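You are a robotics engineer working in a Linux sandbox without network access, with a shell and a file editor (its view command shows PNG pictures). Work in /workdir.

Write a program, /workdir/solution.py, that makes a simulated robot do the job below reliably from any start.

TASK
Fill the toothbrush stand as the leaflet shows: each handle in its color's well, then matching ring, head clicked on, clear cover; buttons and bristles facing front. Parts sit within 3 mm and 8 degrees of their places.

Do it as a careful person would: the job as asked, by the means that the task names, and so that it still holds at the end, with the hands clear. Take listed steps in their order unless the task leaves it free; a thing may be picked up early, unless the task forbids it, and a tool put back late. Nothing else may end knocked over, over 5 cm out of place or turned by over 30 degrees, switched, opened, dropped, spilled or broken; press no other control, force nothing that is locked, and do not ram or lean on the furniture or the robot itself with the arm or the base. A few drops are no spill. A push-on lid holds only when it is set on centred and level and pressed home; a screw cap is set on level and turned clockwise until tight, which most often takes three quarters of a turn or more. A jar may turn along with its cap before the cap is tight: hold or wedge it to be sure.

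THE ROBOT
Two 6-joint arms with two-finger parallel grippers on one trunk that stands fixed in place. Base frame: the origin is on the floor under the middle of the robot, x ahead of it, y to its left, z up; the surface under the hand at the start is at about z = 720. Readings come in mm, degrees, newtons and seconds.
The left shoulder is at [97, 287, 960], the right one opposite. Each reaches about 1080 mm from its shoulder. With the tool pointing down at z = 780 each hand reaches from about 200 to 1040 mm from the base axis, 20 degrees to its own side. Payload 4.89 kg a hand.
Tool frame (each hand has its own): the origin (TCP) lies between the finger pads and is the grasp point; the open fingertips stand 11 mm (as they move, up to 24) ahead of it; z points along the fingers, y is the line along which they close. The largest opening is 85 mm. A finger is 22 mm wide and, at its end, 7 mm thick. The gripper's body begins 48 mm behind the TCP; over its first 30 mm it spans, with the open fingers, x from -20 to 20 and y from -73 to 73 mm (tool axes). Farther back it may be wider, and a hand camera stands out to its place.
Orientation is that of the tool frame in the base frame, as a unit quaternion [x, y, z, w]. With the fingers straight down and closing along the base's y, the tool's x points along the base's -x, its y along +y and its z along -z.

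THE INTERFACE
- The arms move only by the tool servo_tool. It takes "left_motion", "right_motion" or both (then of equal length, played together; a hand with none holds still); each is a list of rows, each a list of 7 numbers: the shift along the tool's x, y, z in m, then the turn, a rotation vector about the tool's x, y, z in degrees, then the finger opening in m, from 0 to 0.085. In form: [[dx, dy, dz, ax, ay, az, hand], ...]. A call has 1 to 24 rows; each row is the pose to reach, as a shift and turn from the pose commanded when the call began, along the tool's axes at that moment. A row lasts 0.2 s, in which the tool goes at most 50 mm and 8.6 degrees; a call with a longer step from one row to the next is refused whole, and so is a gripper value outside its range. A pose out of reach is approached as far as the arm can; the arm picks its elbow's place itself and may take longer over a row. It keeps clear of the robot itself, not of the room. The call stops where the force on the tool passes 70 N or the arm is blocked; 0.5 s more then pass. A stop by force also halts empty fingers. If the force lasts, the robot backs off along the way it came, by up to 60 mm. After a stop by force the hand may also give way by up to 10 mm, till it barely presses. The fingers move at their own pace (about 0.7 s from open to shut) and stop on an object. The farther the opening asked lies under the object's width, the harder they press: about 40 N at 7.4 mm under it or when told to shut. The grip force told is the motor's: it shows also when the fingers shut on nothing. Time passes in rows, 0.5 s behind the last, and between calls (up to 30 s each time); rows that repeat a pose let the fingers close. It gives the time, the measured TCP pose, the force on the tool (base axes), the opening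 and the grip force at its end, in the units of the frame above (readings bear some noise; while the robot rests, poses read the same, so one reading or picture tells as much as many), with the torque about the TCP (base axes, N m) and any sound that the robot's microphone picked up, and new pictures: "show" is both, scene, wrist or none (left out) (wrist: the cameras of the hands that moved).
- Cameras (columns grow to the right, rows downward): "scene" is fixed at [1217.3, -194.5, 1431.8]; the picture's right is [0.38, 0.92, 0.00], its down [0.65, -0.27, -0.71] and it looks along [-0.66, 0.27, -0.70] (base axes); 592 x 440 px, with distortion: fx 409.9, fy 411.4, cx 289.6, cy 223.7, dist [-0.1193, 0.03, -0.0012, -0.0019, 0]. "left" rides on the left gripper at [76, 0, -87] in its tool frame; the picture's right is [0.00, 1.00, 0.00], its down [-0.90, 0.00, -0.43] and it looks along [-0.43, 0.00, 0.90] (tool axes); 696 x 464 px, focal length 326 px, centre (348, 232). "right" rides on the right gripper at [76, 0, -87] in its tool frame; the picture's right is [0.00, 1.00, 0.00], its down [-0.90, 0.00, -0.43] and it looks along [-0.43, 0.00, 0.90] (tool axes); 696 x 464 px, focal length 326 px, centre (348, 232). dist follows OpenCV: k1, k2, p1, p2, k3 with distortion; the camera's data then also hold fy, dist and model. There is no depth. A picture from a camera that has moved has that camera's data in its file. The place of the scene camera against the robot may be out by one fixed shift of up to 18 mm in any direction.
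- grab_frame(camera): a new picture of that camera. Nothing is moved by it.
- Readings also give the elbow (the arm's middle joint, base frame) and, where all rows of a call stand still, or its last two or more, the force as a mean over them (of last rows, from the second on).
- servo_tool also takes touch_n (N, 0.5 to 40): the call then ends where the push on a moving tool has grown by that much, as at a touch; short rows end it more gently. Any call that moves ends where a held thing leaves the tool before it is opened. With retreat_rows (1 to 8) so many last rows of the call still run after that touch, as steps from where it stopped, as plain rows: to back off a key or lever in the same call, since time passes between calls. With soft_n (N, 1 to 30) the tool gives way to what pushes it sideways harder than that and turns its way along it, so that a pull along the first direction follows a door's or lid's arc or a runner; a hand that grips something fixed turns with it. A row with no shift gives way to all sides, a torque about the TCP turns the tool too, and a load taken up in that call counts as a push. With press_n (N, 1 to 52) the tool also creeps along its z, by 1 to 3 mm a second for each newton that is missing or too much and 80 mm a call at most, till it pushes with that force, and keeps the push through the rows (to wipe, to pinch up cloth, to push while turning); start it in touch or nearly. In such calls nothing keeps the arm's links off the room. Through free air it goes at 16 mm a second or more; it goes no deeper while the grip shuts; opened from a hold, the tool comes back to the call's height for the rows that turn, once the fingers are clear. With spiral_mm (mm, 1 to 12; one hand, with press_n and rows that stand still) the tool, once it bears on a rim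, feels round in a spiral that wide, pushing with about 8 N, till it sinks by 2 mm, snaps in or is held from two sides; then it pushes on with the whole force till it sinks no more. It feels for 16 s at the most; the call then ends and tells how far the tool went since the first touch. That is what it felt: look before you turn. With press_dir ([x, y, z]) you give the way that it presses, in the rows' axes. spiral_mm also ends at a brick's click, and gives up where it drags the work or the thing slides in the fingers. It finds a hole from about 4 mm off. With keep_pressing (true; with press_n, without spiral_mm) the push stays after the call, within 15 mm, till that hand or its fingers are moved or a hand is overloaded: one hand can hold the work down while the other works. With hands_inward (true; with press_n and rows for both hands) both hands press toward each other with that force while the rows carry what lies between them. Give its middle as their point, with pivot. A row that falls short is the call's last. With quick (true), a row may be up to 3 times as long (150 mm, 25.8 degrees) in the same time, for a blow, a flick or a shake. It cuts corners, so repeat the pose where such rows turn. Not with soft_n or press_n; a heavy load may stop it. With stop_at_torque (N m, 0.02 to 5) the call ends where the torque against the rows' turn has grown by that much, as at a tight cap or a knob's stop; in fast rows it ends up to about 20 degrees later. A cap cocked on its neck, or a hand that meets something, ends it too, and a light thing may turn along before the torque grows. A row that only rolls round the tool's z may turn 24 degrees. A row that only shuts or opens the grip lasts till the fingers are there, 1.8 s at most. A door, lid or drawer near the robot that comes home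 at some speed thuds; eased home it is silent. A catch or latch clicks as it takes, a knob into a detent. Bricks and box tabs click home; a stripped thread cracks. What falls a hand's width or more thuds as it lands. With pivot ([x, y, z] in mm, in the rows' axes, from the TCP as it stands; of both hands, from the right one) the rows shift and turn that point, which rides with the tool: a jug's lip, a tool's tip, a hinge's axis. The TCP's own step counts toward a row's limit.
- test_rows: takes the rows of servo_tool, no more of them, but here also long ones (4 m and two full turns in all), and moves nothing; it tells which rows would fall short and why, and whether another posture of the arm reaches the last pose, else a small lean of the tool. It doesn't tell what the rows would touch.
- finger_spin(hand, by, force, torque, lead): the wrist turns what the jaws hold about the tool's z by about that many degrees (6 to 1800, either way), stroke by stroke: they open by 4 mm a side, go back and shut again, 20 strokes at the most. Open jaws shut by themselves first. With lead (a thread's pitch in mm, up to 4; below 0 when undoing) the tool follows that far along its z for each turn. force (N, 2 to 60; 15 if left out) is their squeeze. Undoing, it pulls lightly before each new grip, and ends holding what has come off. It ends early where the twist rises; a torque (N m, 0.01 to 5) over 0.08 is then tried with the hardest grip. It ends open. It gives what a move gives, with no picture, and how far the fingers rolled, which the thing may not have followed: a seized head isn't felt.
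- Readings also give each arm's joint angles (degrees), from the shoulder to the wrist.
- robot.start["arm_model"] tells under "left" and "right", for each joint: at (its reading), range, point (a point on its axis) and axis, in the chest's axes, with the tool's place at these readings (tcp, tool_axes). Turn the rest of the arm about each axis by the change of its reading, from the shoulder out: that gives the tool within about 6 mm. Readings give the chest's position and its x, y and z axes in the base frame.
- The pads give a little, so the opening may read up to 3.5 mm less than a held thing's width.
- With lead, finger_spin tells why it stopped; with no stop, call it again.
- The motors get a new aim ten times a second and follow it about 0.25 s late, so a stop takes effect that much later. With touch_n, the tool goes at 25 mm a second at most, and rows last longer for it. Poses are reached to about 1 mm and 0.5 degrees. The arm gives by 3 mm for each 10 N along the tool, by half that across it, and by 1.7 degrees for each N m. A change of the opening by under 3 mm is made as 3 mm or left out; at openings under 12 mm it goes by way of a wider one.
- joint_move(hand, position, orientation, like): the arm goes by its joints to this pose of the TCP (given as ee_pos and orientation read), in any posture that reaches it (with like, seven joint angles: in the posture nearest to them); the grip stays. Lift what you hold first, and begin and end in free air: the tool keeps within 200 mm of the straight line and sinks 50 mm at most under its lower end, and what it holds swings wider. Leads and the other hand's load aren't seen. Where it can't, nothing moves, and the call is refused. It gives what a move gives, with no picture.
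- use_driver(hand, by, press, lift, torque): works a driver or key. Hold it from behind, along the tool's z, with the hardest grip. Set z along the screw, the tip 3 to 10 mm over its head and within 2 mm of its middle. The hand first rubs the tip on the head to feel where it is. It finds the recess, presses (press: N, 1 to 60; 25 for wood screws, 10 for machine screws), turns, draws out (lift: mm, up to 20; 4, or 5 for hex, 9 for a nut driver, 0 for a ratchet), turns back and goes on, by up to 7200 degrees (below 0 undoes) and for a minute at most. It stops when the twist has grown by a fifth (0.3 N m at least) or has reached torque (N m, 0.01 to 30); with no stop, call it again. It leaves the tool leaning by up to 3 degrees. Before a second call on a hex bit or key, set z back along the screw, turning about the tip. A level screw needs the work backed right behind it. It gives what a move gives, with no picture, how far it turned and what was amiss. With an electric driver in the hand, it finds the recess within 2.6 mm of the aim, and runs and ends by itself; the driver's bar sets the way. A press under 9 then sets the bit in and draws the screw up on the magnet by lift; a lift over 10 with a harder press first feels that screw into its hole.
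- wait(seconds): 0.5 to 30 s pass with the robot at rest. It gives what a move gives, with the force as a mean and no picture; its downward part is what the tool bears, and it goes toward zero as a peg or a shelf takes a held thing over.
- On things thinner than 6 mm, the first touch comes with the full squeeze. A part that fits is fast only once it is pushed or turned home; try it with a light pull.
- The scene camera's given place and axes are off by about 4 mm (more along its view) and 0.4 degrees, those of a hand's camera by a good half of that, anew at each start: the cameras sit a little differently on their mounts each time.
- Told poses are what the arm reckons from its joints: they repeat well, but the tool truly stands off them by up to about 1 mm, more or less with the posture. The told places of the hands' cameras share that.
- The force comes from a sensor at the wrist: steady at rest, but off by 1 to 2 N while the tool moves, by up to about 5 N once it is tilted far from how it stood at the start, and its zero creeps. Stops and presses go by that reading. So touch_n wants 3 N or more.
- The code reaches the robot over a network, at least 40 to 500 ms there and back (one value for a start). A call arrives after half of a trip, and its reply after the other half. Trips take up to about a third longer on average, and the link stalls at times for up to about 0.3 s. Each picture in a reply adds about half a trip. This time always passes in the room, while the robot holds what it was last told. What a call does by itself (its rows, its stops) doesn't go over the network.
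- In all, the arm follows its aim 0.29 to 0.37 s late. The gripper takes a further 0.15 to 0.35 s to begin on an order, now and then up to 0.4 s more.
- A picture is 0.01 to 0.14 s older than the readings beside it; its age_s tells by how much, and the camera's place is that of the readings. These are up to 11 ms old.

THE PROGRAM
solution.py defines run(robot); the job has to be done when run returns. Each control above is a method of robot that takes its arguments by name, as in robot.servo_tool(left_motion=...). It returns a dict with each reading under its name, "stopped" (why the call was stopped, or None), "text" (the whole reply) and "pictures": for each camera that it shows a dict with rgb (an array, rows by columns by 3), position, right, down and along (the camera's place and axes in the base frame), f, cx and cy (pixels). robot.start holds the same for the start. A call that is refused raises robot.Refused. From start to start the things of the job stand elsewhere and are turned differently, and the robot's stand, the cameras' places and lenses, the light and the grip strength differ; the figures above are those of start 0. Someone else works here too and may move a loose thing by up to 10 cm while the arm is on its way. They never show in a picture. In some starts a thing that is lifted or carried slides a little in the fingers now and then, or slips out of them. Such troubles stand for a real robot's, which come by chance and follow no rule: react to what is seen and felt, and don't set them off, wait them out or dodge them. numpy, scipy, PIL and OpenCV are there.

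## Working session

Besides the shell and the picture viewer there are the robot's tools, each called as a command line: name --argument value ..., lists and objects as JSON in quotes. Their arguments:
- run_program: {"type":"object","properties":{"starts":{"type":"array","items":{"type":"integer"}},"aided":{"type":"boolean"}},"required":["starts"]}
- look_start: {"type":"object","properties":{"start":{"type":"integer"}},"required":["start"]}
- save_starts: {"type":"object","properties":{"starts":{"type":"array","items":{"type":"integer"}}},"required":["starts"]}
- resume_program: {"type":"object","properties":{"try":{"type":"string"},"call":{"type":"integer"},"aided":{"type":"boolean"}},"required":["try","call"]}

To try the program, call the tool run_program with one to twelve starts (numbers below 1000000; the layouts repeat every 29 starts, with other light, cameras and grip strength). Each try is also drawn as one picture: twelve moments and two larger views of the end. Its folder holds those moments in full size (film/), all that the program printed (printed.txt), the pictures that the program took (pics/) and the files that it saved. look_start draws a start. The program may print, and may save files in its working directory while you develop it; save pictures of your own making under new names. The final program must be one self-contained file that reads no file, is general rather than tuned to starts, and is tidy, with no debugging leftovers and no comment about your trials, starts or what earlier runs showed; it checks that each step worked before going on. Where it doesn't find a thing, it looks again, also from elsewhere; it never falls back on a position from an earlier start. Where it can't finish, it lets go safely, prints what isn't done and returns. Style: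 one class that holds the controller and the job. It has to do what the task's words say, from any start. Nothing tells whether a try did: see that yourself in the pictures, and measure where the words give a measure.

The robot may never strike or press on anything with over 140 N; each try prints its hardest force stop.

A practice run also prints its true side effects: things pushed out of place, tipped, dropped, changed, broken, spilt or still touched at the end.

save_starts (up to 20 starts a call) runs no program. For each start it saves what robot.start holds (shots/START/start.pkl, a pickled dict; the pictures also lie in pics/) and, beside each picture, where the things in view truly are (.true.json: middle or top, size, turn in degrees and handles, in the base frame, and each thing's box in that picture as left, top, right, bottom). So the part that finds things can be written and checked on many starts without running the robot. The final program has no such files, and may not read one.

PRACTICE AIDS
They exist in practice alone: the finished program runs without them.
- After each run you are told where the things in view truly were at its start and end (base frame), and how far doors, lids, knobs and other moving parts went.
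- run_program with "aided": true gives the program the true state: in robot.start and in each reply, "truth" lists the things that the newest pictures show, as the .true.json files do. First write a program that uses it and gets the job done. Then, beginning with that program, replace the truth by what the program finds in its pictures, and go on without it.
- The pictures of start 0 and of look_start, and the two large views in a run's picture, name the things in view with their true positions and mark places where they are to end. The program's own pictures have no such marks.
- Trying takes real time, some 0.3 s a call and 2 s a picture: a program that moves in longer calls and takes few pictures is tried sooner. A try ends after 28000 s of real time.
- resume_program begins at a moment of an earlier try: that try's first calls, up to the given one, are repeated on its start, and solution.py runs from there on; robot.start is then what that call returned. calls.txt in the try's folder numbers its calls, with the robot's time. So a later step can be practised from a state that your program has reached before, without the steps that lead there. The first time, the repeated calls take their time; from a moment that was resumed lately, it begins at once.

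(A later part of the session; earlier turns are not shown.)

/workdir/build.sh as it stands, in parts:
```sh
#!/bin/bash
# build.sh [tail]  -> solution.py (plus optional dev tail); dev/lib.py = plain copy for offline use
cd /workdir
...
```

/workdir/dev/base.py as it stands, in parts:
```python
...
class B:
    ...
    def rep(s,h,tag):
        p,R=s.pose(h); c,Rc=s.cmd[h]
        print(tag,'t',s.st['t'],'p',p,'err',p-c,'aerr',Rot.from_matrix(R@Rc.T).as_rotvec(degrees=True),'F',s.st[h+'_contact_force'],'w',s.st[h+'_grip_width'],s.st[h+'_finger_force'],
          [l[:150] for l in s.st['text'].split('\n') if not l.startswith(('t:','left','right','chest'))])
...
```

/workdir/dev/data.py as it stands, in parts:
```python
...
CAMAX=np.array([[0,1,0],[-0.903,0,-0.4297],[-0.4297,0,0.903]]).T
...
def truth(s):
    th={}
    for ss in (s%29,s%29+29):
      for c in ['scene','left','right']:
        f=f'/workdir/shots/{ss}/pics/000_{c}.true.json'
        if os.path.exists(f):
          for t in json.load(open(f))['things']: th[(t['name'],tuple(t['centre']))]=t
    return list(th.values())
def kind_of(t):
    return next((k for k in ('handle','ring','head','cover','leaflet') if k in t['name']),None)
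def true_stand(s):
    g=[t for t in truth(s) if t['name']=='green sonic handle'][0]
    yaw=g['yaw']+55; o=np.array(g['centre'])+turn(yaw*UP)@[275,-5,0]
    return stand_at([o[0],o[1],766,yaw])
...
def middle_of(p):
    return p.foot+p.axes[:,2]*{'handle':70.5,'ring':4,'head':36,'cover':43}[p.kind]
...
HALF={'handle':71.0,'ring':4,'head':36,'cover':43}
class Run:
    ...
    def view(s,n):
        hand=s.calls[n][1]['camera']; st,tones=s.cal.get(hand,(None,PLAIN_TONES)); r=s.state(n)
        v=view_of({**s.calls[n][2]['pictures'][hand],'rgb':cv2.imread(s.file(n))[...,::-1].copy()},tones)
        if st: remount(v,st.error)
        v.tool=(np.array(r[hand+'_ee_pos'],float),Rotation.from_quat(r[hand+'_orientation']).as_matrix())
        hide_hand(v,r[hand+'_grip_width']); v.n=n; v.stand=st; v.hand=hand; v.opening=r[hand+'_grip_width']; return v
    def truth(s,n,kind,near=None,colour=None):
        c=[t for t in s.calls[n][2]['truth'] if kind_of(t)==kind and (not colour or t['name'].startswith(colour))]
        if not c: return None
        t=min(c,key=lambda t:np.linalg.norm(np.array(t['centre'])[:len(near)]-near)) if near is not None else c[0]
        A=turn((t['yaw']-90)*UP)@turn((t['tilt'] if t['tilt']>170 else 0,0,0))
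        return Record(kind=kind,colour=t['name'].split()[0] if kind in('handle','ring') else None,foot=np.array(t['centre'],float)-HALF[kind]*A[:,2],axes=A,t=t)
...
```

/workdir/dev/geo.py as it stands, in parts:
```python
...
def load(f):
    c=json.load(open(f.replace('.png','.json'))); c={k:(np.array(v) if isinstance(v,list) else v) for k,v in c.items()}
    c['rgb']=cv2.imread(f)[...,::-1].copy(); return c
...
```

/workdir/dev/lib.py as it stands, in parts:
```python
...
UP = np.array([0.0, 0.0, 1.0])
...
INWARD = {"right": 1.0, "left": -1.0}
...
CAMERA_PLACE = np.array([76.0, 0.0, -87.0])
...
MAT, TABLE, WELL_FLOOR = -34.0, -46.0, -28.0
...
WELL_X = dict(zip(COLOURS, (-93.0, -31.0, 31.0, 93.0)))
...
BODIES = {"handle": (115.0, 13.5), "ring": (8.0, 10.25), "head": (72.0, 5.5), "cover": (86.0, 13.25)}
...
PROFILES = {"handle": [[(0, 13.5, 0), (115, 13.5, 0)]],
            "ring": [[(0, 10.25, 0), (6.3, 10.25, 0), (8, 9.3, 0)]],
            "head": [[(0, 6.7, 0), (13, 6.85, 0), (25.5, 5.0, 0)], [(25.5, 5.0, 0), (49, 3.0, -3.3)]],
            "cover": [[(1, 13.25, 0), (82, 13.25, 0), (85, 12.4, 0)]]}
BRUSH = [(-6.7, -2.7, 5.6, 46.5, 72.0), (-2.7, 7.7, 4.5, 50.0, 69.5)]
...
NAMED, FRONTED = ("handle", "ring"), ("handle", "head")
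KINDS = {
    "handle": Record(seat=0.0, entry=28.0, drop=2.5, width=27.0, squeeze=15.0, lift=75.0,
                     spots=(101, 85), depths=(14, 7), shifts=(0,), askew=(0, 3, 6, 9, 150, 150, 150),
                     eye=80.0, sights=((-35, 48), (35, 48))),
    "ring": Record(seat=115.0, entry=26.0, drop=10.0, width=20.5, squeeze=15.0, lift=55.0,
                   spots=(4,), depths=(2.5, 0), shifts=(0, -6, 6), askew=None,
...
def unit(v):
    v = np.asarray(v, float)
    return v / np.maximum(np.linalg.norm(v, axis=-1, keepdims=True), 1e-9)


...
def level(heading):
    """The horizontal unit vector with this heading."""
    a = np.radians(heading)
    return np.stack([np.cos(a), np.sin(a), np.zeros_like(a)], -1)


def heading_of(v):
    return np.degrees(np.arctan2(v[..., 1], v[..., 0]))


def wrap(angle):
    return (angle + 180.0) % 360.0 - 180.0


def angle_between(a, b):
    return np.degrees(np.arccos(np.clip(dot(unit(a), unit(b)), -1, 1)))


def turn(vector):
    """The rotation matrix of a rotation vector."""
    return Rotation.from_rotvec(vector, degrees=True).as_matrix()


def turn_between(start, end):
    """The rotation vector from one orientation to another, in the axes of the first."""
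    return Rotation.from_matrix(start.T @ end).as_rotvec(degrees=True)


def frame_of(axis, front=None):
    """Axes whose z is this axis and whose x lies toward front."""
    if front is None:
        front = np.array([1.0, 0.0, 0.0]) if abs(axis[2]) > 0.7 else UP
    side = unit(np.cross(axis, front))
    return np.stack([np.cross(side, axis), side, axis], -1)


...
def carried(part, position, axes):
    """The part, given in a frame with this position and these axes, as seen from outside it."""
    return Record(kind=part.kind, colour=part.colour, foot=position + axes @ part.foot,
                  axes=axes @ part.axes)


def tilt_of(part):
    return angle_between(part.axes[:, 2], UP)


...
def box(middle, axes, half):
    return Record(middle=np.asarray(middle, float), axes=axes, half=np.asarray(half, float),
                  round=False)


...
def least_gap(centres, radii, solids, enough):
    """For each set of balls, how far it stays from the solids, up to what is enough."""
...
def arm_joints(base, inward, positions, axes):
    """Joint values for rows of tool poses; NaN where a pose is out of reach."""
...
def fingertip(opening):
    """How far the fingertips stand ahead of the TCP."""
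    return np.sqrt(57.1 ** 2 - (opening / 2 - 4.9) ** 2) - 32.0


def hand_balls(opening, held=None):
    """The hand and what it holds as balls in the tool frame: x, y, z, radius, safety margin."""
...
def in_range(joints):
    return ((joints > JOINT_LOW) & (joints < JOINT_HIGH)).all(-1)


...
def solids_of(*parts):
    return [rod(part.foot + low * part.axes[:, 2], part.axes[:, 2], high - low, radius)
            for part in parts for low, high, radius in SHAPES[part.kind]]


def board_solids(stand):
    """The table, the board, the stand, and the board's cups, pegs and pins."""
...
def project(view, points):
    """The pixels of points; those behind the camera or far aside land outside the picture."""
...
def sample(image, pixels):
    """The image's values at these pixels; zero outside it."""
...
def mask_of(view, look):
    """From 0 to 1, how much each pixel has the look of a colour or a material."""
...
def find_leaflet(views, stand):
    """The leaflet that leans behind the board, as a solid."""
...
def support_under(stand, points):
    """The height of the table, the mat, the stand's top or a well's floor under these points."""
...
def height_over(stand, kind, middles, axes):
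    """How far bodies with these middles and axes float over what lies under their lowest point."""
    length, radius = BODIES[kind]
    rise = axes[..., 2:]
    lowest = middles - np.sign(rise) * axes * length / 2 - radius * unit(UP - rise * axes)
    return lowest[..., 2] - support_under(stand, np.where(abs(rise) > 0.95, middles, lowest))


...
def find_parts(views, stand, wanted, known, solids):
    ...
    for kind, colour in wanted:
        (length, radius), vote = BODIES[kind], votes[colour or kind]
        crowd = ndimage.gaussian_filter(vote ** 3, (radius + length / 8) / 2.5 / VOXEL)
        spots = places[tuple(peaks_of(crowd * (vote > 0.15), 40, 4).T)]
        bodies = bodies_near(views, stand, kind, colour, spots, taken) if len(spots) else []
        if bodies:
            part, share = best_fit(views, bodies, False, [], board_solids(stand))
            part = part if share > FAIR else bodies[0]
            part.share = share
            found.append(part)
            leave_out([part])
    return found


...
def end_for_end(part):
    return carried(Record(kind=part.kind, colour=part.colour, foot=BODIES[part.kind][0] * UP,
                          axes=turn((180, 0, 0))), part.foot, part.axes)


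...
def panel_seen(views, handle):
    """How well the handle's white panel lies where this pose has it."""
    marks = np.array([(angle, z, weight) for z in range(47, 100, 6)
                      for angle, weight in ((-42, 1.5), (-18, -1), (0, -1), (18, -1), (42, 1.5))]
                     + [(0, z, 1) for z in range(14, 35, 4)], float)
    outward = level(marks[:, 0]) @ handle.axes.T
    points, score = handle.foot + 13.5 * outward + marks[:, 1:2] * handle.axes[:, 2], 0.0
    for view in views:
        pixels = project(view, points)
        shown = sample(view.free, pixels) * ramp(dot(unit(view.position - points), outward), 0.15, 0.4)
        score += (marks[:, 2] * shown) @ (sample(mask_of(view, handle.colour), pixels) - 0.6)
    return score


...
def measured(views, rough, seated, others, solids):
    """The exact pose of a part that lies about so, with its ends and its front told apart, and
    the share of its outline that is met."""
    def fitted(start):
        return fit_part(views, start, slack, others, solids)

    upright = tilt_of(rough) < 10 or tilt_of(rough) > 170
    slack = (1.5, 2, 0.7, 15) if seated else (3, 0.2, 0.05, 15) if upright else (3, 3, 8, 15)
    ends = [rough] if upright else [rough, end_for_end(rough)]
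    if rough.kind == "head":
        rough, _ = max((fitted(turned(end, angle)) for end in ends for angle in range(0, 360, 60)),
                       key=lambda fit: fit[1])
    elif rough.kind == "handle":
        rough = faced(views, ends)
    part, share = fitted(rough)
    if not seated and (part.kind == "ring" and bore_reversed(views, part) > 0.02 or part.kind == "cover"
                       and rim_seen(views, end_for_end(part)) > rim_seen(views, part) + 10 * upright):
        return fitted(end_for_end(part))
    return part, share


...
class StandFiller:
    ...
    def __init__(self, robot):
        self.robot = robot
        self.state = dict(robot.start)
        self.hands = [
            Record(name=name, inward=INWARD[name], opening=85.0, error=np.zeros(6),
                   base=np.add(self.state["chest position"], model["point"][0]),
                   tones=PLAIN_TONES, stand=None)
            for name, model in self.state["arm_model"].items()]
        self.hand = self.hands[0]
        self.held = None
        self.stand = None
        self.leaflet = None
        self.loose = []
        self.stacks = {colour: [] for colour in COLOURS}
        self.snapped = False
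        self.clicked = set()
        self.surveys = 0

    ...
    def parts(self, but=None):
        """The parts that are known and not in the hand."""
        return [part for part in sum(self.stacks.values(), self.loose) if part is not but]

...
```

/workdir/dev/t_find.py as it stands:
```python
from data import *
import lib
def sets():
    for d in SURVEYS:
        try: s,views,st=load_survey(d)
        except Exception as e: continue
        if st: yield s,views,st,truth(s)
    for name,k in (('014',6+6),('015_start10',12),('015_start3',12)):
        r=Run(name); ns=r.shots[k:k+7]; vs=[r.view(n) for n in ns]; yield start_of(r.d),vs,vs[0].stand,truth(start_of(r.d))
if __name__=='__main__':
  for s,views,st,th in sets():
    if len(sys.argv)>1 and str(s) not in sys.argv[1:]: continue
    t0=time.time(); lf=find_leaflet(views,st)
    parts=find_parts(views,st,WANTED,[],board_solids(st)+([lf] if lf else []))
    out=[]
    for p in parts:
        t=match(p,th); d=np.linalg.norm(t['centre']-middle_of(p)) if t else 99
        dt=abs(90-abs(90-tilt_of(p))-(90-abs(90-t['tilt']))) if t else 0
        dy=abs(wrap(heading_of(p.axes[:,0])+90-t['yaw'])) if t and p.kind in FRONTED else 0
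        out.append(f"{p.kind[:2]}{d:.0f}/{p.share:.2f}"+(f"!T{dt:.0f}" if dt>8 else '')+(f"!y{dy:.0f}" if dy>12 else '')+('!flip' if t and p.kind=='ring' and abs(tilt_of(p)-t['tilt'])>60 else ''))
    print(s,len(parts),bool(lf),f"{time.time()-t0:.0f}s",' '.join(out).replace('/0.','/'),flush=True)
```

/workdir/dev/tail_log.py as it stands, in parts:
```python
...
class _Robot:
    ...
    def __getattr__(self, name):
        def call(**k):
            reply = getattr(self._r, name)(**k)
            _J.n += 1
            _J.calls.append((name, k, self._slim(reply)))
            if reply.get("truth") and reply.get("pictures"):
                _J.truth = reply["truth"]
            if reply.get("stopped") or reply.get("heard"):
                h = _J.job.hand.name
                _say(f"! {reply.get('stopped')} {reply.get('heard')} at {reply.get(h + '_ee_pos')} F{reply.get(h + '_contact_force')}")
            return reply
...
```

View /workdir/pics/m.png

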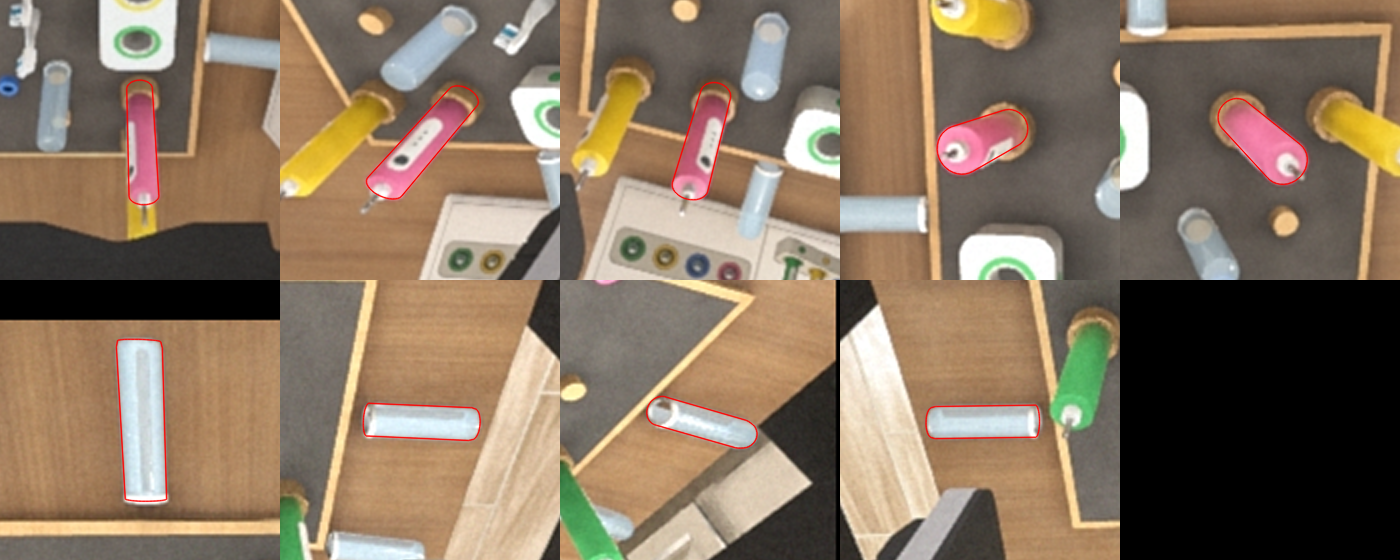

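```bash
cd /workdir && python - <<'E'
def sub(f,a,b,n=1):
    s=open(f).read(); assert s.count(a)>=1,(f,a); assert n==0 or s.count(a)==n,(f,a,s.count(a)); open(f,'w').write(s.replace(a,b))
F='src/35_fit.py'
sub(F,"    ends = [rough] if upright else [rough, end_for_end(rough)]\n","    ends = [end for end in (rough, end_for_end(rough)) if tilt_of(end) < 115]\n")
sub(F,'''"""How well the handle's white panel lies where this pose has it."""''','''"""How well the handle's white panel and collar lie where this pose has them."""''')
sub(F,'''handle.colour), pixels) - 0.6)
''','''handle.colour), pixels) - 0.6)
        score += 15 * sample(mask_of(view, "head"), project(view, handle.foot + 119 * handle.axes[:, 2]))
''')
sub('src/30_parts.py',"            part.share = share\n","            part.share = share  # DEV\n")
E
./build.sh dev/tail_log.py; cat > dev/t1.py <<'E'
from t_find import *
for s,views,st,th in sets():
    lf=find_leaflet(views,st); foot=lf.middle-lf.axes@(0,lf.half[1],1.5-lf.half[2])
    print(s,(foot-st.origin)@st.axes,round(heading_of(lf.axes[:,0])-heading_of(st.axes[:,0])))
E
cat > dev/mock.py <<'E'
"""Kinematic stand-in with flat-shaded pictures: python mock.py LAYOUT [slip=N,N] [slide=N] [move=N] [seed=N] [pics]"""
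import sys,os
from data import *
args=dict(a.split('=') if '=' in a else (a,1) for a in sys.argv[2:]); S=int(sys.argv[1])
rng=np.random.default_rng(int(args.get('seed',0)))
ints=lambda k:[int(x) for x in str(args.get(k,'')).split(',') if x]
RGB=dict(pink=(230,110,160),blue=(60,100,220),yellow=(225,200,60),green=(70,170,90))
class Refused(Exception): pass
class World:
    Refused=Refused
    def __init__(w):
        w.stand=true_stand(S); w.parts=[]; w.fixed=board_solids(w.stand); w.notes=set(); w.takes=0; w.calls=0; w.shots=0
        for t in truth(S):
            k=kind_of(t)
            if k not in BODIES or any(p.kind==k and np.linalg.norm(middle_of(p)-t['centre'])<6 for p in w.parts): continue
            c=np.array(t['centre'],float); A=turn((t['yaw']-90)*UP)
            if t['tilt']>3:
                h=t['yaw']-90.
                if k=='ring' and t['tilt']<170:
                    near=min(w.fixed[3:],key=lambda s:np.linalg.norm((s.middle-c)[:2])); d=c-near.middle
                    h=heading_of(d) if np.linalg.norm(d[:2])<30 else heading_of(-w.stand.axes[:,1])
                A=frame_of(level(h)*np.sin(np.radians(t['tilt']))+UP*np.cos(np.radians(t['tilt'])))
            w.parts.append(Record(kind=k,colour=t['name'].split()[0] if k in NAMED else None,foot=c-HALF[k]*A[:,2],axes=A))
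        while sum(p.kind=='cover' for p in w.parts)<4:
            w.parts.append(Record(kind='cover',colour=None,foot=w.stand.origin+w.stand.axes@(-330,-76-30*len(w.parts)%90,TABLE+13.25),axes=frame_of(-w.stand.axes[:,0])))
        a=w.stand.axes@np.column_stack([level(0.),.5*level(90.)+.866*UP]); a=np.column_stack([a,np.cross(*a.T)])
        w.leaflet=box(w.stand.origin+w.stand.axes@(0,float(args.get('leaf',180)),TABLE)+a[:,1]*152,a,(210,152,1))
        s=pickle.load(open(f'/workdir/shots/{S}/start.pkl','rb')); w.t=0
        w.h={n:Record(name=n,p=np.array(s[n+'_ee_pos'],float),A=Rotation.from_quat(s[n+'_orientation']).as_matrix(),w=85.,F=0.,held=None,rel=None,inward=INWARD[n],base=np.add(s['chest position'],s['arm_model'][n]['point'][0])) for n in ('left','right')}
        w.start=s
    def note(w,t):
        if t not in w.notes: w.notes.add(t); print(f'  [{w.calls}]',t,flush=True)
    def reply(w,**k):
        r=dict(t=w.t,stopped=None,pictures={},**{})
        for n,h in w.h.items(): r.update({n+'_ee_pos':h.p.round(1).tolist(),n+'_orientation':Rotation.from_matrix(h.A).as_quat().tolist(),n+'_grip_width':h.w,n+'_contact_force':[0,0,h.F],n+'_finger_force':0})
        r['truth']=[dict(name=f'{p.colour or ""} {p.kind}',centre=middle_of(p).round(1),yaw=round(wrap(heading_of(p.axes[:,0])+90)),tilt=round(tilt_of(p))) for p in w.parts]
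        w.calls+=1; return {**r,**k}
    def well(w,p,r=3):
        for c,x in WELL_X.items():
            o=w.stand.origin+w.stand.axes@(x,0,WELL_FLOOR)
            if np.linalg.norm((o-p.foot)[:2])<r and tilt_of(p)<15: return o
    def floor_gap(w,p):
        o=w.well(p,3.5 if p.kind=='ring' else 2.2)
        if o is not None: return p.foot[2]-o[2]-KINDS[p.kind].seat-(12 if p.kind=='head' and not hasattr(p,'home') else 0)
        o=w.well(p,12)
        if o is not None: return p.foot[2]-o[2]-dict(handle=28,ring=123,head=141,cover=123)[p.kind]
        return float(height_over(w.stand,p.kind,p.foot+p.axes[:,2]*BODIES[p.kind][0]/2,p.axes[:,2]))
    def place(w,h):
        if h.held: q=carried(h.rel,h.p,h.A); h.held.foot,h.held.axes=q.foot,q.axes
    def fall(w,p):
        L,R=BODIES[p.kind]
        for k in range(200):
            m=p.foot*(1,1,0)+rng.normal(size=3)*(30+k,30+k,0); ax=level(rng.uniform(0,360)) if p.kind!='ring' else UP*rng.choice([-1,1])
            m[2]=0; m[2]=-height_over(w.stand,p.kind,m,ax)+(1.3 if p.kind=='head' else 0)
            pts=m+np.linspace(-L/2,L/2+26*(p.kind=='handle'),7)[:,None]*ax
            if least_gap(pts[:,None],np.array([R+3.]),w.fixed[2:]+[w.leaflet]+solids_of(*[q for q in w.parts if q is not p]),5).min()>0 and np.ptp(support_under(w.stand,pts))==0: break
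        p.foot,p.axes=m-ax*L/2,frame_of(ax)@turn((rng.uniform(0,360) if p.kind!='head' else rng.choice([0,90,-90]))*UP)
        w.note(f'{p.kind} lies at {m.round()} heading {heading_of(ax):.0f} front up {p.axes[2,0]:.1f}')
    def servo_tool(w,left_motion=None,right_motion=None,touch_n=None,press_n=None,spiral_mm=None,press_dir=None):
        h=w.h['left' if left_motion else 'right']; rows=np.array(left_motion or right_motion); assert 1<=len(rows)<=24
        prev=np.zeros(7)
        for r in rows:
            if np.linalg.norm(r[:3]-prev[:3])>.05 or np.linalg.norm(turn_between(turn(prev[3:6]),turn(r[3:6])))>8.6: raise Refused('step')
            prev=r
        p0,A0,out=h.p.copy(),h.A.copy(),{}; w.t+=.2*len(rows)+.7; op=rows[0,6]*1000
        if h.held and op>h.w+2:
            p,h.held=h.held,None; g=w.floor_gap(p); o=w.well(p,5); h.F=0
            if g>10: w.note(f'DROP {p.kind} {g:.0f}'); w.fall(p)
            else:
                if o is not None: p.foot=np.r_[o[:2],p.foot[2]]; p.axes=frame_of(UP,p.axes[:,0]); g=w.floor_gap(p)
                p.foot=p.foot-g*UP
        if not h.held:
            h.w=op
            for p in w.parts:
                if op<KINDS[p.kind].width:
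                    pts=(p.foot+np.linspace(1,BODIES[p.kind][0]-1,30)[:,None]*p.axes[:,2]-h.p)@h.A
                    ins=(abs(pts[:,0])<11)&(abs(pts[:,1])<12)&(pts[:,2]>-10)&(pts[:,2]<fingertip(KINDS[p.kind].width)+3)
                    if ins.any():
                        h.held=p; h.w=KINDS[p.kind].width; h.rel=carried(p,-h.p@h.A,h.A.T); h.rel.foot[1]-=pts[ins,1].mean(); w.takes+=1; h.gone=0
        if spiral_mm and h.held:
            o=w.well(h.held,spiral_mm); w.note(f'spiral {w.calls}')
            if o is not None: h.p[:2]+=(o-h.held.foot)[:2]; w.place(h); h.p[2]-=w.floor_gap(h.held); w.place(h); h.F=8
            return w.reply()
        for k,(a,b) in enumerate(zip(np.vstack([np.zeros(7),rows]),rows)):
            n=int(np.linalg.norm(b[:3]-a[:3])*1000/(0.5 if touch_n else 12))+1
            for s in np.arange(1,n+1)/n:
                r=a+(b-a)*s; last=h.p; h.p,h.A=p0+A0@r[:3]*1000,A0@turn(r[3:6]); w.place(h)
                if h.held:
                    h.gone+=np.linalg.norm(h.p-last)
                    if w.takes in ints('slip') and h.gone>130: w.note(f'slip {w.takes}'); p,h.held=h.held,None; w.fall(p); h.w=op; return w.reply(stopped='left the tool')
                    if w.takes in ints('slide') and h.gone>130>h.gone-np.linalg.norm(h.p-last):
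                        h.rel.foot=h.rel.foot+rng.normal(size=3)*(2,0,2); h.rel.axes=turn((0,rng.normal()*3,0))@h.rel.axes; w.note(f'slide {w.takes}')
                    g=w.floor_gap(h.held) if h.gone>10 else 1
                else:
                    tips=h.p+np.array(list(product((-11,11),(-h.w/2,h.w/2),[fingertip(h.w)])))@h.A.T
                    g=(tips[:,2]-np.where(support_under(w.stand,tips)==w.stand.origin[2]+WELL_FLOOR,w.stand.origin[2],support_under(w.stand,tips))).min()
                if g<-.05 and h.p[2]<last[2]:
                    h.p=h.p-g*UP; w.place(h)
                    if touch_n: h.F=1.; return w.reply(stopped='touch')
                    h.F-=g*3.3
                    if h.held and h.held.kind=='head' and h.F>22 and not hasattr(h.held,'home') and w.well(h.held) is not None:
                        h.held.home=1; h.p=h.p-12*UP; w.place(h); return w.reply(heard='snap')
                    if h.F>70: w.note('FORCE STOP'); h.F=0; return w.reply(stopped='force')
                    if abs(rows[:,:3]).max()<.01: return w.reply()
                elif h.p[2]>last[2]+.01:
                    d=min(h.F/3.3,h.p[2]-last[2]); h.F-=3.3*d; h.p=h.p-d*UP; w.place(h)
                    if d>0 and abs(rows[:,:3]).max()<.03: return w.reply()
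            j=arm_joints(h.base,h.inward,h.p[None],h.A[None])
            if not in_range(j)[0]: w.note(f'out of range {h.name} {j[0].round(-1)}')
            if h.held and h.gone>40:
                pts=h.held.foot+np.linspace(4,BODIES[h.held.kind][0]-4,8)[:,None]*h.held.axes[:,2]
                for q in w.parts:
                    if q is not h.held and w.well(h.held,8) is None and least_gap(pts[:,None],np.array([BODIES[h.held.kind][1]]),solids_of(q),3).min()<-1: w.note(f'HELD HITS {q.kind} {q.foot.round()}')
            balls=hand_balls(h.w); c=(h.p+balls[:,:3]@h.A.T)[None]
            for q in w.parts+[None]:
                if q is not h.held or q is None:
                    gap=least_gap(c,balls[:,3],solids_of(q) if q else w.fixed[3:]+[w.leaflet],3)[0]
                    if gap<-0.5: w.note(f'HAND HITS {q and q.kind} {q and q.foot.round()} {gap:.0f}')
        return w.reply()
    def grab_frame(w,camera):
        h=w.h[camera]; w.shots+=1
        if w.shots in ints('move'):
            p=min((p for p in w.parts if w.well(p) is None and p is not h.held),key=lambda p:np.linalg.norm((p.foot-h.p)[:2])); keep=p.axes; w.fall(p)
            p.axes=keep; p.foot=p.foot-w.floor_gap(p)*UP
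        A=h.A@Rotation.from_matrix(CAMAX).as_matrix(); pos=h.p+h.A@CAMERA_PLACE
        v=Record(position=pos,axes=A,focal=np.array([652.,652]),centre=np.array([695.5,463.5]),dist=None); img=np.full((928,1392,3),(170,125,90),np.uint8)
        def hull(pts,col,alpha=1):
            pts=np.asarray(pts); d=(pts-pos)@A[:,2]
            if d.max()<15: return
            if d.min()<15:
                f,b=pts[d>=15],pts[d<15]; s=((d[d>=15][:,None]-15)/(d[d>=15][:,None]-d[d<15][None]))[...,None]; pts=np.vstack([f,(f[:,None]+s*(b[None]-f[:,None])).reshape(-1,3)])
            px=np.int32(cv2.convexHull(np.float32(project(v,pts)))*8)
            if alpha==1: cv2.fillConvexPoly(img,px,col,shift=3)
            else: o=img.copy(); cv2.fillConvexPoly(o,px,col,shift=3); img[:]=cv2.addWeighted(o,alpha,img,1-alpha,0)
        C=level(np.arange(0,360,10.)); disc=lambda o,a,z,r,x=0:o+(r*C+(x,0,z))@a.T
        tube=lambda o,a,z0,z1,r:np.vstack([disc(o,a,z0,r),disc(o,a,z1,r)])
        corners=lambda b:b.middle+(np.array(list(product((-1,1),repeat=3)))*b.half)@b.axes.T
        hull(corners(w.fixed[1])[1::2],(90,90,90)); hull(corners(w.leaflet),(215,210,205)); o,a=w.stand.origin,w.stand.axes
        jobs=[]
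        def stand():
            hull(corners(box(o-17*UP,a,(134,34,17))),(215,215,215)); hull(corners(w.fixed[2])[1::2],(250,250,250))
            for c,x in WELL_X.items(): hull(disc(o,a,0,22.1,x),RGB[c]); hull(disc(o,a,0,15,x),(120,120,120))
        def draw(p):
            f,x=p.foot,p.axes; top=(pos-f)@x[:,2]>0
            if p.kind=='handle':
                z0=max(0,o[2]-f[2]) if w.well(p,5) is not None else 0
                ends=lambda:(hull(tube(f,x,115,123,5.5),(240,240,240)),hull(tube(f,x,123,141,2),(130,130,130)))
                if not top: ends()
                hull(tube(f,x,z0,115,13.4),RGB[p.colour])
                out=level(np.linspace(-31,31,21))@x.T; out=out[np.einsum('ij,ij->i',unit(pos-f-70*x[:,2]-13.5*out),out)>0]
                if len(out)>1: hull(np.vstack([f+13.5*out+z*x[:,2] for z in (43,102)]),(225,220,215))
                if top: ends()
            if p.kind=='ring':
                hull(np.vstack([disc(f,x,z,r-.1) for z,r,_ in PROFILES['ring'][0]]),RGB[p.colour]); hull(disc(f,x,8*top,5.7 if top else 6.2),(240,240,240) if w.well(p) is not None else tuple(int(c*.4) for c in RGB[p.colour]))
            if p.kind=='head':
                for pr in PROFILES['head']: hull(np.vstack([disc(f,x,z,r,s) for z,r,s in pr]),(235,235,235))
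                for (b,fr,hf,lo,hi),col in sorted(zip(BRUSH,((235,235,235),(30,140,170))),key=lambda e:e[0][0]*((pos-f)@x[:,0])):
                    ov=hf*C[:,[2,0,1]]+np.where(C[:,1:2]>0,hi-hf,lo+hf)*UP; hull(f+np.vstack([ov+(b,0,0),ov+(fr,0,0)])@x.T,col)
            if p.kind=='cover':
                hull(np.vstack([disc(f,x,z,r) for z,r,_ in PROFILES['cover'][0]]),(165,195,215),.85)
                if ((disc(f,x,1.5,12)-pos)@A[:,2]).min()>15: cv2.polylines(img,[np.int32(project(v,disc(f,x,1.5,12))*8)],True,(225,240,255),3,shift=3)
        for s in w.fixed[3:]: hull(tube(s.middle,s.axes,-s.half[2]+10*(s.half[0]>15),s.half[2],s.half[0]),(200,150,90))
        stand()
        for p in sorted(w.parts,key=lambda p:-np.linalg.norm((p.foot+p.axes[:,2]*BODIES[p.kind][0]/2-pos)[:2]).round(-1)+.001*p.foot[2]+.2*(p.kind=='cover')): draw(p)
        for b in hand_balls(h.w):
            if b[2]>-90: c=h.p+h.A@b[:3]; cv2.circle(img,tuple(np.int32(project(v,c)).tolist()),int(min(300,abs(652*b[3]/((c-pos)@A[:,2])))),(35,35,35),-1)
        rgb=np.uint8(np.clip(cv2.GaussianBlur(cv2.resize(img,(696,464),interpolation=cv2.INTER_AREA),(0,0),.5)+rng.normal(size=(464,696,3))*1.5,0,255))
        if 'pics' in args: cv2.imwrite(f'pic_{w.calls+1}.png',rgb[...,::-1])
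        return w.reply(pictures={camera:dict(rgb=rgb,position=pos,right=A[:,0],down=A[:,1],along=A[:,2],f=326.,cx=348.,cy=232.)})
d=f'/tmp/mock/{S}'; os.makedirs(d,exist_ok=True); os.chdir(d); w=World(); t0=time.time()
ns={}; exec(compile(open('/workdir/dev/lib.py').read()+open('/workdir/dev/tail_log.py').read(),'solution.py','exec'),ns)
print('== layout',S,args,flush=True); ns['run'](w)
bad=[f'{p.kind} {p.foot.round()} T{tilt_of(p):.0f}' for p in w.parts if w.well(p) is None or abs(w.floor_gap(p))>1 or p.kind=='head' and not hasattr(p,'home') or p.kind in FRONTED and angle_between(p.axes[:,0],-w.stand.axes[:,1])>6]
print('==',S,'OK' if not bad else bad,f'calls {w.calls} shots {w.shots} takes {w.takes} t {w.t:.0f} real {time.time()-t0:.0f}')
E
cd dev && python t1.py & cd /workdir/dev && python mock.py 0 pics; wait
```

```text
1651 solution.py
== layout 0 {'pics': 1}
0 [-55.97 142.74 -46.  ] 2
3 [-61.9  153.89 -46.  ] -15
5 [-79.52 150.54 -46.  ] -2
10 [  7.81 173.37 -46.  ] 5
12 [-45.74 170.56 -46.  ] 8
14 [ 28.21 134.53 -46.  ] -1
18 [ 86.62 145.29 -46.  ] -3
19 [ 63.77 154.77 -46.  ] -3
20 [-34.98 121.68 -46.  ] 1
21 [-32.27 148.77 -46.  ] -7
25 [-86.25 153.64 -46.  ] 10
26 [-50.88 148.82 -46.  ] 15
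0 [-55.13 141.23 -46.  ] 2
10 [  9.91 174.11 -46.  ] 4
3 [-61.5  153.76 -46.  ] -15
== 0 OK calls 443 shots 117 takes 16 t 732 real 40
```

```bash
cd /workdir/dev && python - <<'E'
s=open('mock.py').read()
s=s.replace("a=w.stand.axes@np.column_stack([level(0.),.5*level(90.)+.866*UP])","lx,ly,lh=LEAF.get(S%29,(0,165,0.)); a=w.stand.axes@np.column_stack([level(lh),.5*level(lh+90.)+.866*UP])")
s=s.replace("(0,float(args.get('leaf',180)),TABLE)","(lx,ly,TABLE)")
s=s.replace("class Refused","LEAF={0:(-56,143,2),3:(-62,154,-15),5:(-80,150,-2),10:(8,173,5),12:(-46,170,8),14:(28,135,-1),18:(87,145,-3),19:(64,155,-3),20:(-35,122,1),21:(-32,149,-7),25:(-86,154,10),26:(-51,149,15)}\nclass Refused")
open('mock.py','w').write(s)
E
export OMP_NUM_THREADS=1 OPENBLAS_NUM_THREADS=1; time (printf '%s\n' 3 5 10 12 14 18 19 20 21 25 26 | xargs -P2 -I{} sh -c 'timeout 400 python mock.py {} > /tmp/mock_{}.txt 2>&1'); for n in 3 5 10 12 14 18 19 20 21 25 26; do tail -n 12 /tmp/mock_$n.txt | cut -c1-200; done
```

```text
== layout 3 {}
Not done: the ring at the yellow well.
Not done: the head at the yellow well.
Not done: the cover at the yellow well.
== 3 ['cover [ 374. -181.  732.] T0', 'ring [ 886. -197.  742.] T90', 'head [ 710. -138.  732.] T0'] calls 539 shots 161 takes 14 t 959 real 107
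== layout 5 {}
  [201] HAND HITS handle [587.  63. 738.] -1
  [201] HAND HITS handle [587.  63. 738.] -3
== 5 OK calls 476 shots 121 takes 17 t 801 real 52
== layout 10 {}
Not done: the cover at the yellow well.
Not done: the cover at the green well.
== 10 ['cover [832. 184. 733.] T90', 'cover [773. 177. 733.] T90'] calls 801 shots 250 takes 16 t 1496 real 104
== layout 12 {}
== 12 OK calls 454 shots 119 takes 16 t 766 real 40
== layout 14 {}
== 14 OK calls 445 shots 115 takes 16 t 739 real 40
== layout 18 {}
  [191] HAND HITS handle [637.  13. 738.] -1
  [191] HAND HITS handle [637.  13. 738.] -3
== layout 19 {}
Not done: the cover at the yellow well.
Not done: the cover at the green well.
== 19 ['cover [364. 137. 733.] T90', 'cover [784. 146. 733.] T81'] calls 703 shots 219 takes 14 t 1160 real 84
== layout 20 {}
== 20 OK calls 463 shots 119 takes 16 t 795 real 43
== layout 21 {}
  [186] HAND HITS handle [587.  63. 738.] -1
== 21 OK calls 457 shots 119 takes 16 t 781 real 45
== layout 25 {}
Not done: the cover at the yellow well.
Not done: the cover at the green well.
== 25 ['cover [293. 348. 733.] T90', 'cover [547. 726. 733.] T90'] calls 697 shots 229 takes 14 t 1239 real 88
== layout 26 {}
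Not done: the cover at the green well.
== 26 ['cover [ 952. -225.  733.] T90'] calls 601 shots 175 takes 15 t 1085 real 62
real	9m16.966s
user	17m36.393s
sys	0m4.525s
```

```bash
cd /workdir; cat > ml.sh <<'E'
#!/bin/bash
# ml.sh LAYOUT from to : short mock log
awk -v a=${2:-0} -v b=${3:-99999} '($1+0>=a && $1+0<=b)' /tmp/mock/$1/log.txt | sed -E 's/ \[[0-9.]+s\]$//; s/ +/ /g; s/\.0([],])/\1/g' | grep -v -E 'set_fingers|bodies_near|fill ->|fit_stand|bore_rev' | cut -c1-165
E
chmod +x ml.sh; ./ml.sh 10 385 560 | grep -v -E 'fit_part|aim|lower|! touch' | head -70
```

```text
 391 take () -> True
 398 ! None snap at [774.3, 15.1, 891.9] F[0, 0, np.float64(30.699999999999996)]
 399 click () -> None h=1.0 at [774.3 15.1 892.9] F[0. 0. 0.] grip 13.7 0.0
 401 put () -> True
 405 measured ((v403 v405)) -> (< head 773,13,896.9 y0.1 T0.0@-42> 0.93) TRUE [773. 13. 897.] y0 T0 d[ 0. 0. -0.1]
 405 measured ((v403 v405)) -> (< head 773,13,896.9 y0.1 T0.0@-46> 0.93) TRUE [773. 13. 897.] y0 T0 d[ 0. 0. -0.1]
 405 measured ((v403 v405)) -> (< head 773,13,896.9 y0.2 T0.0@-42> 0.93) TRUE [773. 13. 897.] y0 T0 d[ 0. 0. -0.1]
 405 > fill (cover pink) t=663
 409 rim_seen () -> 0.60
 409 rim_seen () -> 59.38
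 409 measured ((v407 v409)) -> (< cover 594,-130,775.1 y90.0 T0.0@-123> 0.99) TRUE [ 594. -130. 775.] y40 T0 d[0. 0. 0.1]
 409 rim_seen () -> 0.60
 409 rim_seen () -> 59.39
 409 measured ((v407 v409)) -> (< cover 594,-130,775.1 y90.0 T0.0@-122> 0.99) TRUE [ 594. -130. 775.] y40 T0 d[0. 0. 0.1]
 409 rim_seen () -> 0.68
 409 rim_seen () -> 19.91
 409 measured ((v407 v409)) -> (< cover 605.6,-101.5,749.6 y-19.9 T75.6@67> 0.29) TRUE [ 594. -130. 775.] y40 T0 d[ 11.6 28.5 -25.4]
 409 plan () -> <plan right c0 pos[ 0. 0. 75.49] tilt0 cam-165 trueFalse well pink>
 417 take () -> True
 423 put () -> True
 427 measured ((v425 v427)) -> (< cover 587,12.9,896.2 y105.0 T0.1@-105> 0.98) TRUE [587. 13. 896.] y55 T0 d[-0. -0.1 0.2]
 427 measured ((v425 v427)) -> (< cover 587,12.9,896.3 y105.0 T0.1@-108> 0.98) TRUE [587. 13. 896.] y55 T0 d[-0. -0.1 0.3]
 427 measured ((v425 v427)) -> (< cover 587,12.9,896.3 y105.0 T0.1@-113> 0.98) TRUE [587. 13. 896.] y55 T0 d[-0. -0.1 0.3]
 427 > fill (cover blue) t=702
 431 rim_seen () -> 0.25
 431 rim_seen () -> 53.75
 431 measured ((v429 v431)) -> (< cover 775,133.9,732.9 y-178.4 T89.9@-88> 0.99) TRUE [775. 134. 733.] y-178 T90 d[-0. -0.1 -0.1]
 431 rim_seen () -> 0.25
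 431 rim_seen () -> 53.75
 431 measured ((v429 v431)) -> (< cover 775,133.9,732.9 y-178.9 T89.9@-88> 0.99) TRUE [775. 134. 733.] y-178 T90 d[-0. -0.1 -0.1]
 431 rim_seen () -> 0.84
 431 rim_seen () -> 0.37
 431 measured ((v429 v431)) -> (< cover 774.2,104.2,763.1 y90.0 T0.0@-85> 0.12) TRUE [775. 134. 733.] y-178 T90 d[ -0.8 -29.8 30.1]
 431 plan () -> None
 431 plan () -> None
 436 rim_seen () -> 0.44
 436 rim_seen () -> 53.62
 436 measured ((v433 v436)) -> (< cover 831,140.8,733.0 y178.5 T89.6@-91> 0.99) TRUE [831. 141. 733.] y179 T90 d[-0. -0.2 -0. ]
 436 rim_seen () -> 0.43
 436 rim_seen () -> 53.63
 436 measured ((v433 v436)) -> (< cover 831,140.8,733.0 y179.0 T89.6@-91> 0.99) TRUE [831. 141. 733.] y179 T90 d[-0. -0.2 -0. ]
 436 rim_seen () -> 0.88
 436 rim_seen () -> 0.39
 436 measured ((v433 v436)) -> (< cover 831,110.1,763.1 y90.0 T0.0@-101> 0.06) TRUE [831. 141. 733.] y179 T90 d[ 0. -30.9 30.1]
 436 plan () -> None
 436 plan () -> None
 441 rim_seen () -> 0.30
 441 rim_seen () -> 53.30
 441 measured ((v439 v441)) -> (< cover 375,128.9,733.0 y172.3 T90.0@-90> 1.00) TRUE [375. 129. 733.] y-180 T90 d[-0. -0.1 -0. ]
 441 rim_seen () -> 0.30
 441 rim_seen () -> 53.27
 441 measured ((v439 v441)) -> (< cover 375,128.9,733.0 y-176.4 T90.0@-90> 1.00) TRUE [375. 129. 733.] y-180 T90 d[-0. -0.1 -0. ]
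 441 rim_seen () -> 0.69
 441 rim_seen () -> 0.88
 441 measured ((v439 v441)) -> (< cover 374.9,159.6,763.1 y90.0 T0.0@95> 0.09) TRUE [375. 129. 733.] y-180 T90 d[-0.1 30.6 30.1]
 441 plan () -> <plan right c67 pos[12.36 0. 78.36] tilt45 cam-180 trueFalse well blue>
 450 take () -> True
 457 put () -> True
 461 measured ((v459 v461)) -> (< cover 649,13,896.1 y15.0 T0.1@-152> 1.00) TRUE [649. 13. 896.] y15 T0 d[-0. -0. 0.1]
 461 measured ((v459 v461)) -> (< cover 649,13,896.1 y15.0 T0.1@-151> 1.00) TRUE [649. 13. 896.] y15 T0 d[-0. -0. 0.1]
 461 measured ((v459 v461)) -> (< cover 649,13,896.2 y15.0 T0.1@-156> 1.00) TRUE [649. 13. 896.] y15 T0 d[-0. -0. 0.2]
 461 > fill (cover yellow) t=776
 467 rim_seen () -> 0.07
 467 rim_seen () -> 53.72
 467 measured ((v464 v467)) -> (< cover 775,133.9,732.9 y-178.3 T89.9@-88> 1.00) TRUE [775. 134. 733.] y-178 T90 d[-0. -0.1 -0.1]
 467 rim_seen () -> 0.07
 467 rim_seen () -> 53.72
 467 measured ((v464 v467)) -> (< cover 775,133.9,732.9 y-178.3 T89.9@-88> 1.00) TRUE [775. 134. 733.] y-178 T90 d[-0. -0.1 -0.1]
 467 rim_seen () -> 0.88
 467 rim_seen () -> 0.48
```

```bash
cd /workdir && ./ml.sh 3 200 285 | head -50; echo; ./ml.sh 5 170 215 | head -30
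```

```text
 201 fit_part ((v201)) -> (<yellow ring 483,-263,724.0 y90.0 T180.0@61> 0.98) TRUE [ 483. -263. 724.] y90 T180 d[ 0. -0. 0.]
 206 take () -> True
 208 aim () -> None nominal <yellow ring 890.1,-197,779.3 y-180.0 T90.0@0> TRUE [ 890.1 -197. 779.2] y180 T90 d[-0. 0. 0.1] goal [ 886.02 -196.97 742.29]
 210 ! touch None at [868.1, -196.9, 755.6] F[0, 0, 1]
 210 lower () -> None h=0.0 at [ 868.1 -196.9 755.6] F[0. 0. 1.] grip 20.5 0.0
 212 put () -> True
 217 measured ((v215 v217)) -> (<yellow ring 890,-197,742.2 y-179.5 T89.8@0> 0.99) TRUE [ 890. -196.9 742.3] y180 T90 d[ 0. -0.1 -0.1]
 217 measured ((v215 v217)) -> (<yellow ring 890,-197,742.2 y-90.0 T89.8@0> 0.99) TRUE [ 890. -196.9 742.3] y180 T90 d[ 0. -0.1 -0.1]
 217 measured ((v215 v217)) -> (<yellow ring 887.1,-197.4,736.4 y90.0 T180.0@56> 0.18) TRUE [ 890. -196.9 742.3] y180 T90 d[-2.9 -0.5 -5.9]
 217 plan () -> None
 217 plan () -> None
 236 rim_seen () -> 0.36
 236 rim_seen () -> 55.21
 236 measured ((v220 v222 v224 v228 v230 v233 v236)) -> (< cover 803,29,775.0 y90.0 T0.0@104> 0.97) TRUE [803. 29. 775.] y-98 T0 d[-0. -0. 0.]
 236 rim_seen () -> 0.18
 236 rim_seen () -> 0.88
 236 measured ((v220 v222 v224 v228 v230 v233 v236)) -> (< cover 416.5,-170.3,747.6 y108.2 T81.1@-161> 0.25) TRUE [ 446. -160. 775.] y20 T0 d[-29.5 -10.3 -27.4]
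 236 rim_seen () -> -0.09
 236 rim_seen () -> 57.42
 236 measured ((v220 v222 v224 v228 v230 v233 v236)) -> (< cover 446,-160,775.0 y90.0 T0.0@162> 0.95) TRUE [ 446. -160. 775.] y20 T0 d[ 0. -0. 0.]
 236 rim_seen () -> -0.28
 236 rim_seen () -> 52.09
 236 measured ((v220 v222 v224 v228 v230 v233 v236)) -> (< cover 955.7,-174.7,775.3 y93.6 T1.7@137> 0.95) TRUE [ 955. -174. 775.] y29 T0 d[ 0.7 -0.7 0.3]
 236 rim_seen () -> 0.32
 236 rim_seen () -> 56.72
 236 measured ((v220 v222 v224 v228 v230 v233 v236)) -> (< cover 374,-181,775.0 y90.0 T0.0@124> 1.00) TRUE [ 374. -181. 775.] y150 T0 d[-0. -0. 0.]
 236 rim_seen () -> 0.32
 236 rim_seen () -> 56.69
 236 measured ((v220 v222 v224 v228 v230 v233 v236)) -> (< cover 374,-181,775.0 y90.9 T0.1@83> 1.00) TRUE [ 374. -181. 775.] y150 T0 d[-0. -0. -0.]
 236 rim_seen () -> -0.31
 236 rim_seen () -> 56.35
 236 measured ((v220 v222 v224 v228 v230 v233 v236)) -> (< cover 955,-174,775.0 y90.0 T0.0@4> 0.99) TRUE [ 955. -174. 775.] y29 T0 d[-0. 0. 0.]
 236 rim_seen () -> -0.22
 236 rim_seen () -> 2.65
 236 measured ((v220 v222 v224 v228 v230 v233 v236)) -> (< cover 956.9,-176,775.2 y94.1 T4.4@133> 0.75) TRUE [ 955. -174. 775.] y29 T0 d[ 1.9 -2. 0.2]
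 236 measured ((v220 v222 v224 v228 v230 v233 v236)) -> (< head 650,-137,768.0 y-39.8 T0.0@37> 0.94) TRUE [ 650. -137. 768.] y-40 T0 d[0. 0. 0.]
 236 measured ((v220 v222 v224 v228 v230 v233 v236)) -> (< head 606.9,-5.7,757.4 y175.6 T91.0@-180> 0.50) TRUE [ 590. -137. 768.] y25 T0 d[ 16.9 131.3 -10.6]
 236 measured ((v220 v222 v224 v228 v230 v233 v236)) -> (< head 710,-138,768.1 y9.7 T0.0@62> 0.94) TRUE [ 710. -138. 768.] y10 T0 d[0. 0. 0.1]
 236 measured ((v220 v222 v224 v228 v230 v233 v236)) -> (< head 608.4,-6.4,751.6 y0.3 T86.6@180> 0.60) TRUE [ 590. -137. 768.] y25 T0 d[ 18.4 130.6 -16.4]
 236 measured ((v220 v222 v224 v228 v230 v233 v236)) -> (< head 770,-137,768.1 y55.1 T0.0@87> 0.96) TRUE [ 770. -137. 768.] y55 T0 d[-0. 0. 0.1]
 236 measured ((v220 v222 v224 v228 v230 v233 v236)) -> (< head 608.4,-6.4,751.6 y0.3 T86.6@180> 0.60) TRUE [ 590. -137. 768.] y25 T0 d[ 18.4 130.6 -16.4]
 236 measured ((v220 v222 v224 v228 v230 v233 v236)) -> (< head 590,-137,768.1 y25.6 T0.0@89> 0.94) TRUE [ 590. -137. 768.] y25 T0 d[-0. 0. 0.1]
 236 measured ((v220 v222 v224 v228 v230 v233 v236)) -> (< head 608.4,-6.4,751.6 y0.3 T86.6@180> 0.60) TRUE [ 590. -137. 768.] y25 T0 d[ 18.4 130.6 -16.4]
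 236 measured ((v220 v222 v224 v228 v230 v233 v236)) -> (<yellow ring 889.8,-196.9,742.6 y84.7 T90.7@-0> 0.99) TRUE [ 890. -196.9 742.3] y180 T90 d[-0.2 0. 0.3]
 236 measured ((v220 v222 v224 v228 v230 v233 v236)) -> (<yellow ring 895.8,-197.4,736.1 y90.0 T0.0@-9> 0.53) TRUE [ 890. -196.9 742.3] y180 T90 d[ 5.8 -0.5 -6.2]
 236 measured ((v220 v222 v224 v228 v230 v233 v236)) -> (<green ring 814.7,-186.7,735.8 y90.0 T180.0@159> 0.99) TRUE [ 815. -187. 736.] y0 T0 d[-0.3 0.3 -0.2]
 236 measured ((v220 v222 v224 v228 v230 v233 v236)) -> (<green ring 814.7,-186.7,735.4 y99.9 T31.8@126> 0.99) TRUE [ 815. -187. 736.] y0 T0 d[-0.3 0.3 -0.6]
 236 survey () -> None
 255 rim_seen () -> 0.13
 255 rim_seen () -> 56.97

 171 measured ((v169 v171)) -> (<pink ring 553,-160,724.0 y90.0 T180.0@4> 0.99) TRUE [ 553. -160. 724.] y90 T180 d[-0. 0. 0.]
 171 measured ((v169 v171)) -> (<pink ring 553,-160,724.0 y90.0 T180.0@19> 0.99) TRUE [ 553. -160. 724.] y90 T180 d[-0. 0. 0.]
 171 measured ((v169 v171)) -> (<pink ring 553.6,-159.3,727.0 y-75.8 T45.2@14> 0.72) TRUE [ 553. -160. 724.] y90 T180 d[0.6 0.7 3. ]
 171 plan () -> None
 171 plan () -> <plan left c75 pos[ -9.42 9.42 -17.81] tilt135 cam135 trueFalse well None>
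 174 fit_part ((v174)) -> (<pink ring 552.9,-160,724.0 y90.0 T180.0@8> 0.98) TRUE [ 553. -160. 724.] y90 T180 d[-0.1 -0. 0. ]
 179 take () -> True
 182 aim () -> None nominal <pink ring 515,-87,779.2 y-45.0 T90.0@135> TRUE [515. -87. 779.2] y-45 T90 d[ 0. -0. 0.] goal [517.84 -89.83 742.29]
 184 ! touch None at [530.4, -102.4, 755.6] F[0, 0, 1]
 184 lower () -> None h=0.0 at [ 530.4 -102.4 755.6] F[0. 0. 1.] grip 20.5 0.0
 186 put () -> True
 190 measured ((v188 v190)) -> (<pink ring 515,-87,742.3 y-45.2 T89.7@135> 0.99) TRUE [515. -87. 742.3] y-45 T90 d[ 0. 0. -0.]
 190 measured ((v188 v190)) -> (<pink ring 515,-87,742.3 y45.0 T89.7@135> 0.99) TRUE [515. -87. 742.3] y-45 T90 d[-0. 0. -0.]
 190 measured ((v188 v190)) -> (<pink ring 517.5,-88.4,736.4 y90.0 T180.0@-173> 0.27) TRUE [515. -87. 742.3] y-45 T90 d[ 2.5 -1.4 -5.9]
 190 plan () -> <plan left c82 pos[-13.69 13.69 15.17] tilt60 cam-45 trueFalse well pink>
 193 fit_part ((v193)) -> (<pink ring 515,-87,742.3 y-45.2 T89.7@135> 0.98) TRUE [515. -87. 742.3] y-45 T90 d[-0. 0. -0.]
 198 take () -> True
 200 fit_part ((v200)) -> (<pink handle 586.9,63,808.6 y-0.1 T0.2@-129> 0.00) TRUE [587. 63. 808.5] y0 T0 d[-0.1 0. 0.1]
 200 aim () -> None nominal <pink ring 587,63,908.0 y-120.0 T0.0@-17> TRUE [587. 63. 908.1] y-120 T0 d[-0. 0. -0.1] goal [586.97 63. 853.04]
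 202 ! touch None at [592, 44.3, 868.2] F[0, 0, 1]
 202 lower () -> None h=-0.0 at [592. 44.3 868.2] F[0. 0. 1.] grip 20.5 0.0
 204 put () -> True
 208 measured ((v206 v208)) -> (<pink ring 586.3,62.8,857.5 y-120.0 T0.0@-132> 0.32) TRUE [587. 63. 857.] y-120 T0 d[-0.7 -0.2 0.5]
 208 measured ((v206 v208)) -> (<pink ring 586.5,62.7,857.7 y-120.0 T0.0@47> 0.33) TRUE [587. 63. 857.] y-120 T0 d[-0.5 -0.3 0.7]
 208 measured ((v206 v208)) -> (<pink ring 585.6,70.6,873.6 y-120.0 T0.2@-19> 0.24) TRUE [587. 63. 857.] y-120 T0 d[-1.4 7.6 16.6]
 208 > fill (ring blue) t=375
 213 measured ((v210 v213)) -> (<blue ring 803,-201,724.0 y90.0 T0.0@-179> 0.99) TRUE [ 803. -201. 724.] y-8 T0 d[0. 0. 0.]
 213 measured ((v210 v213)) -> (<blue ring 803,-201,724.0 y90.0 T0.0@180> 0.99) TRUE [ 803. -201. 724.] y-8 T0 d[-0. 0. 0.]
 213 measured ((v210 v213)) -> (<blue ring 803.5,-200,726.0 y-86.9 T45.4@20> 0.72) TRUE [ 803. -201. 724.] y-8 T0 d[0.5 1. 2. ]
 213 plan () -> <plan left c24 pos[-5.57 3.22 28. ] tilt15 cam150 trueFalse well blue>
```

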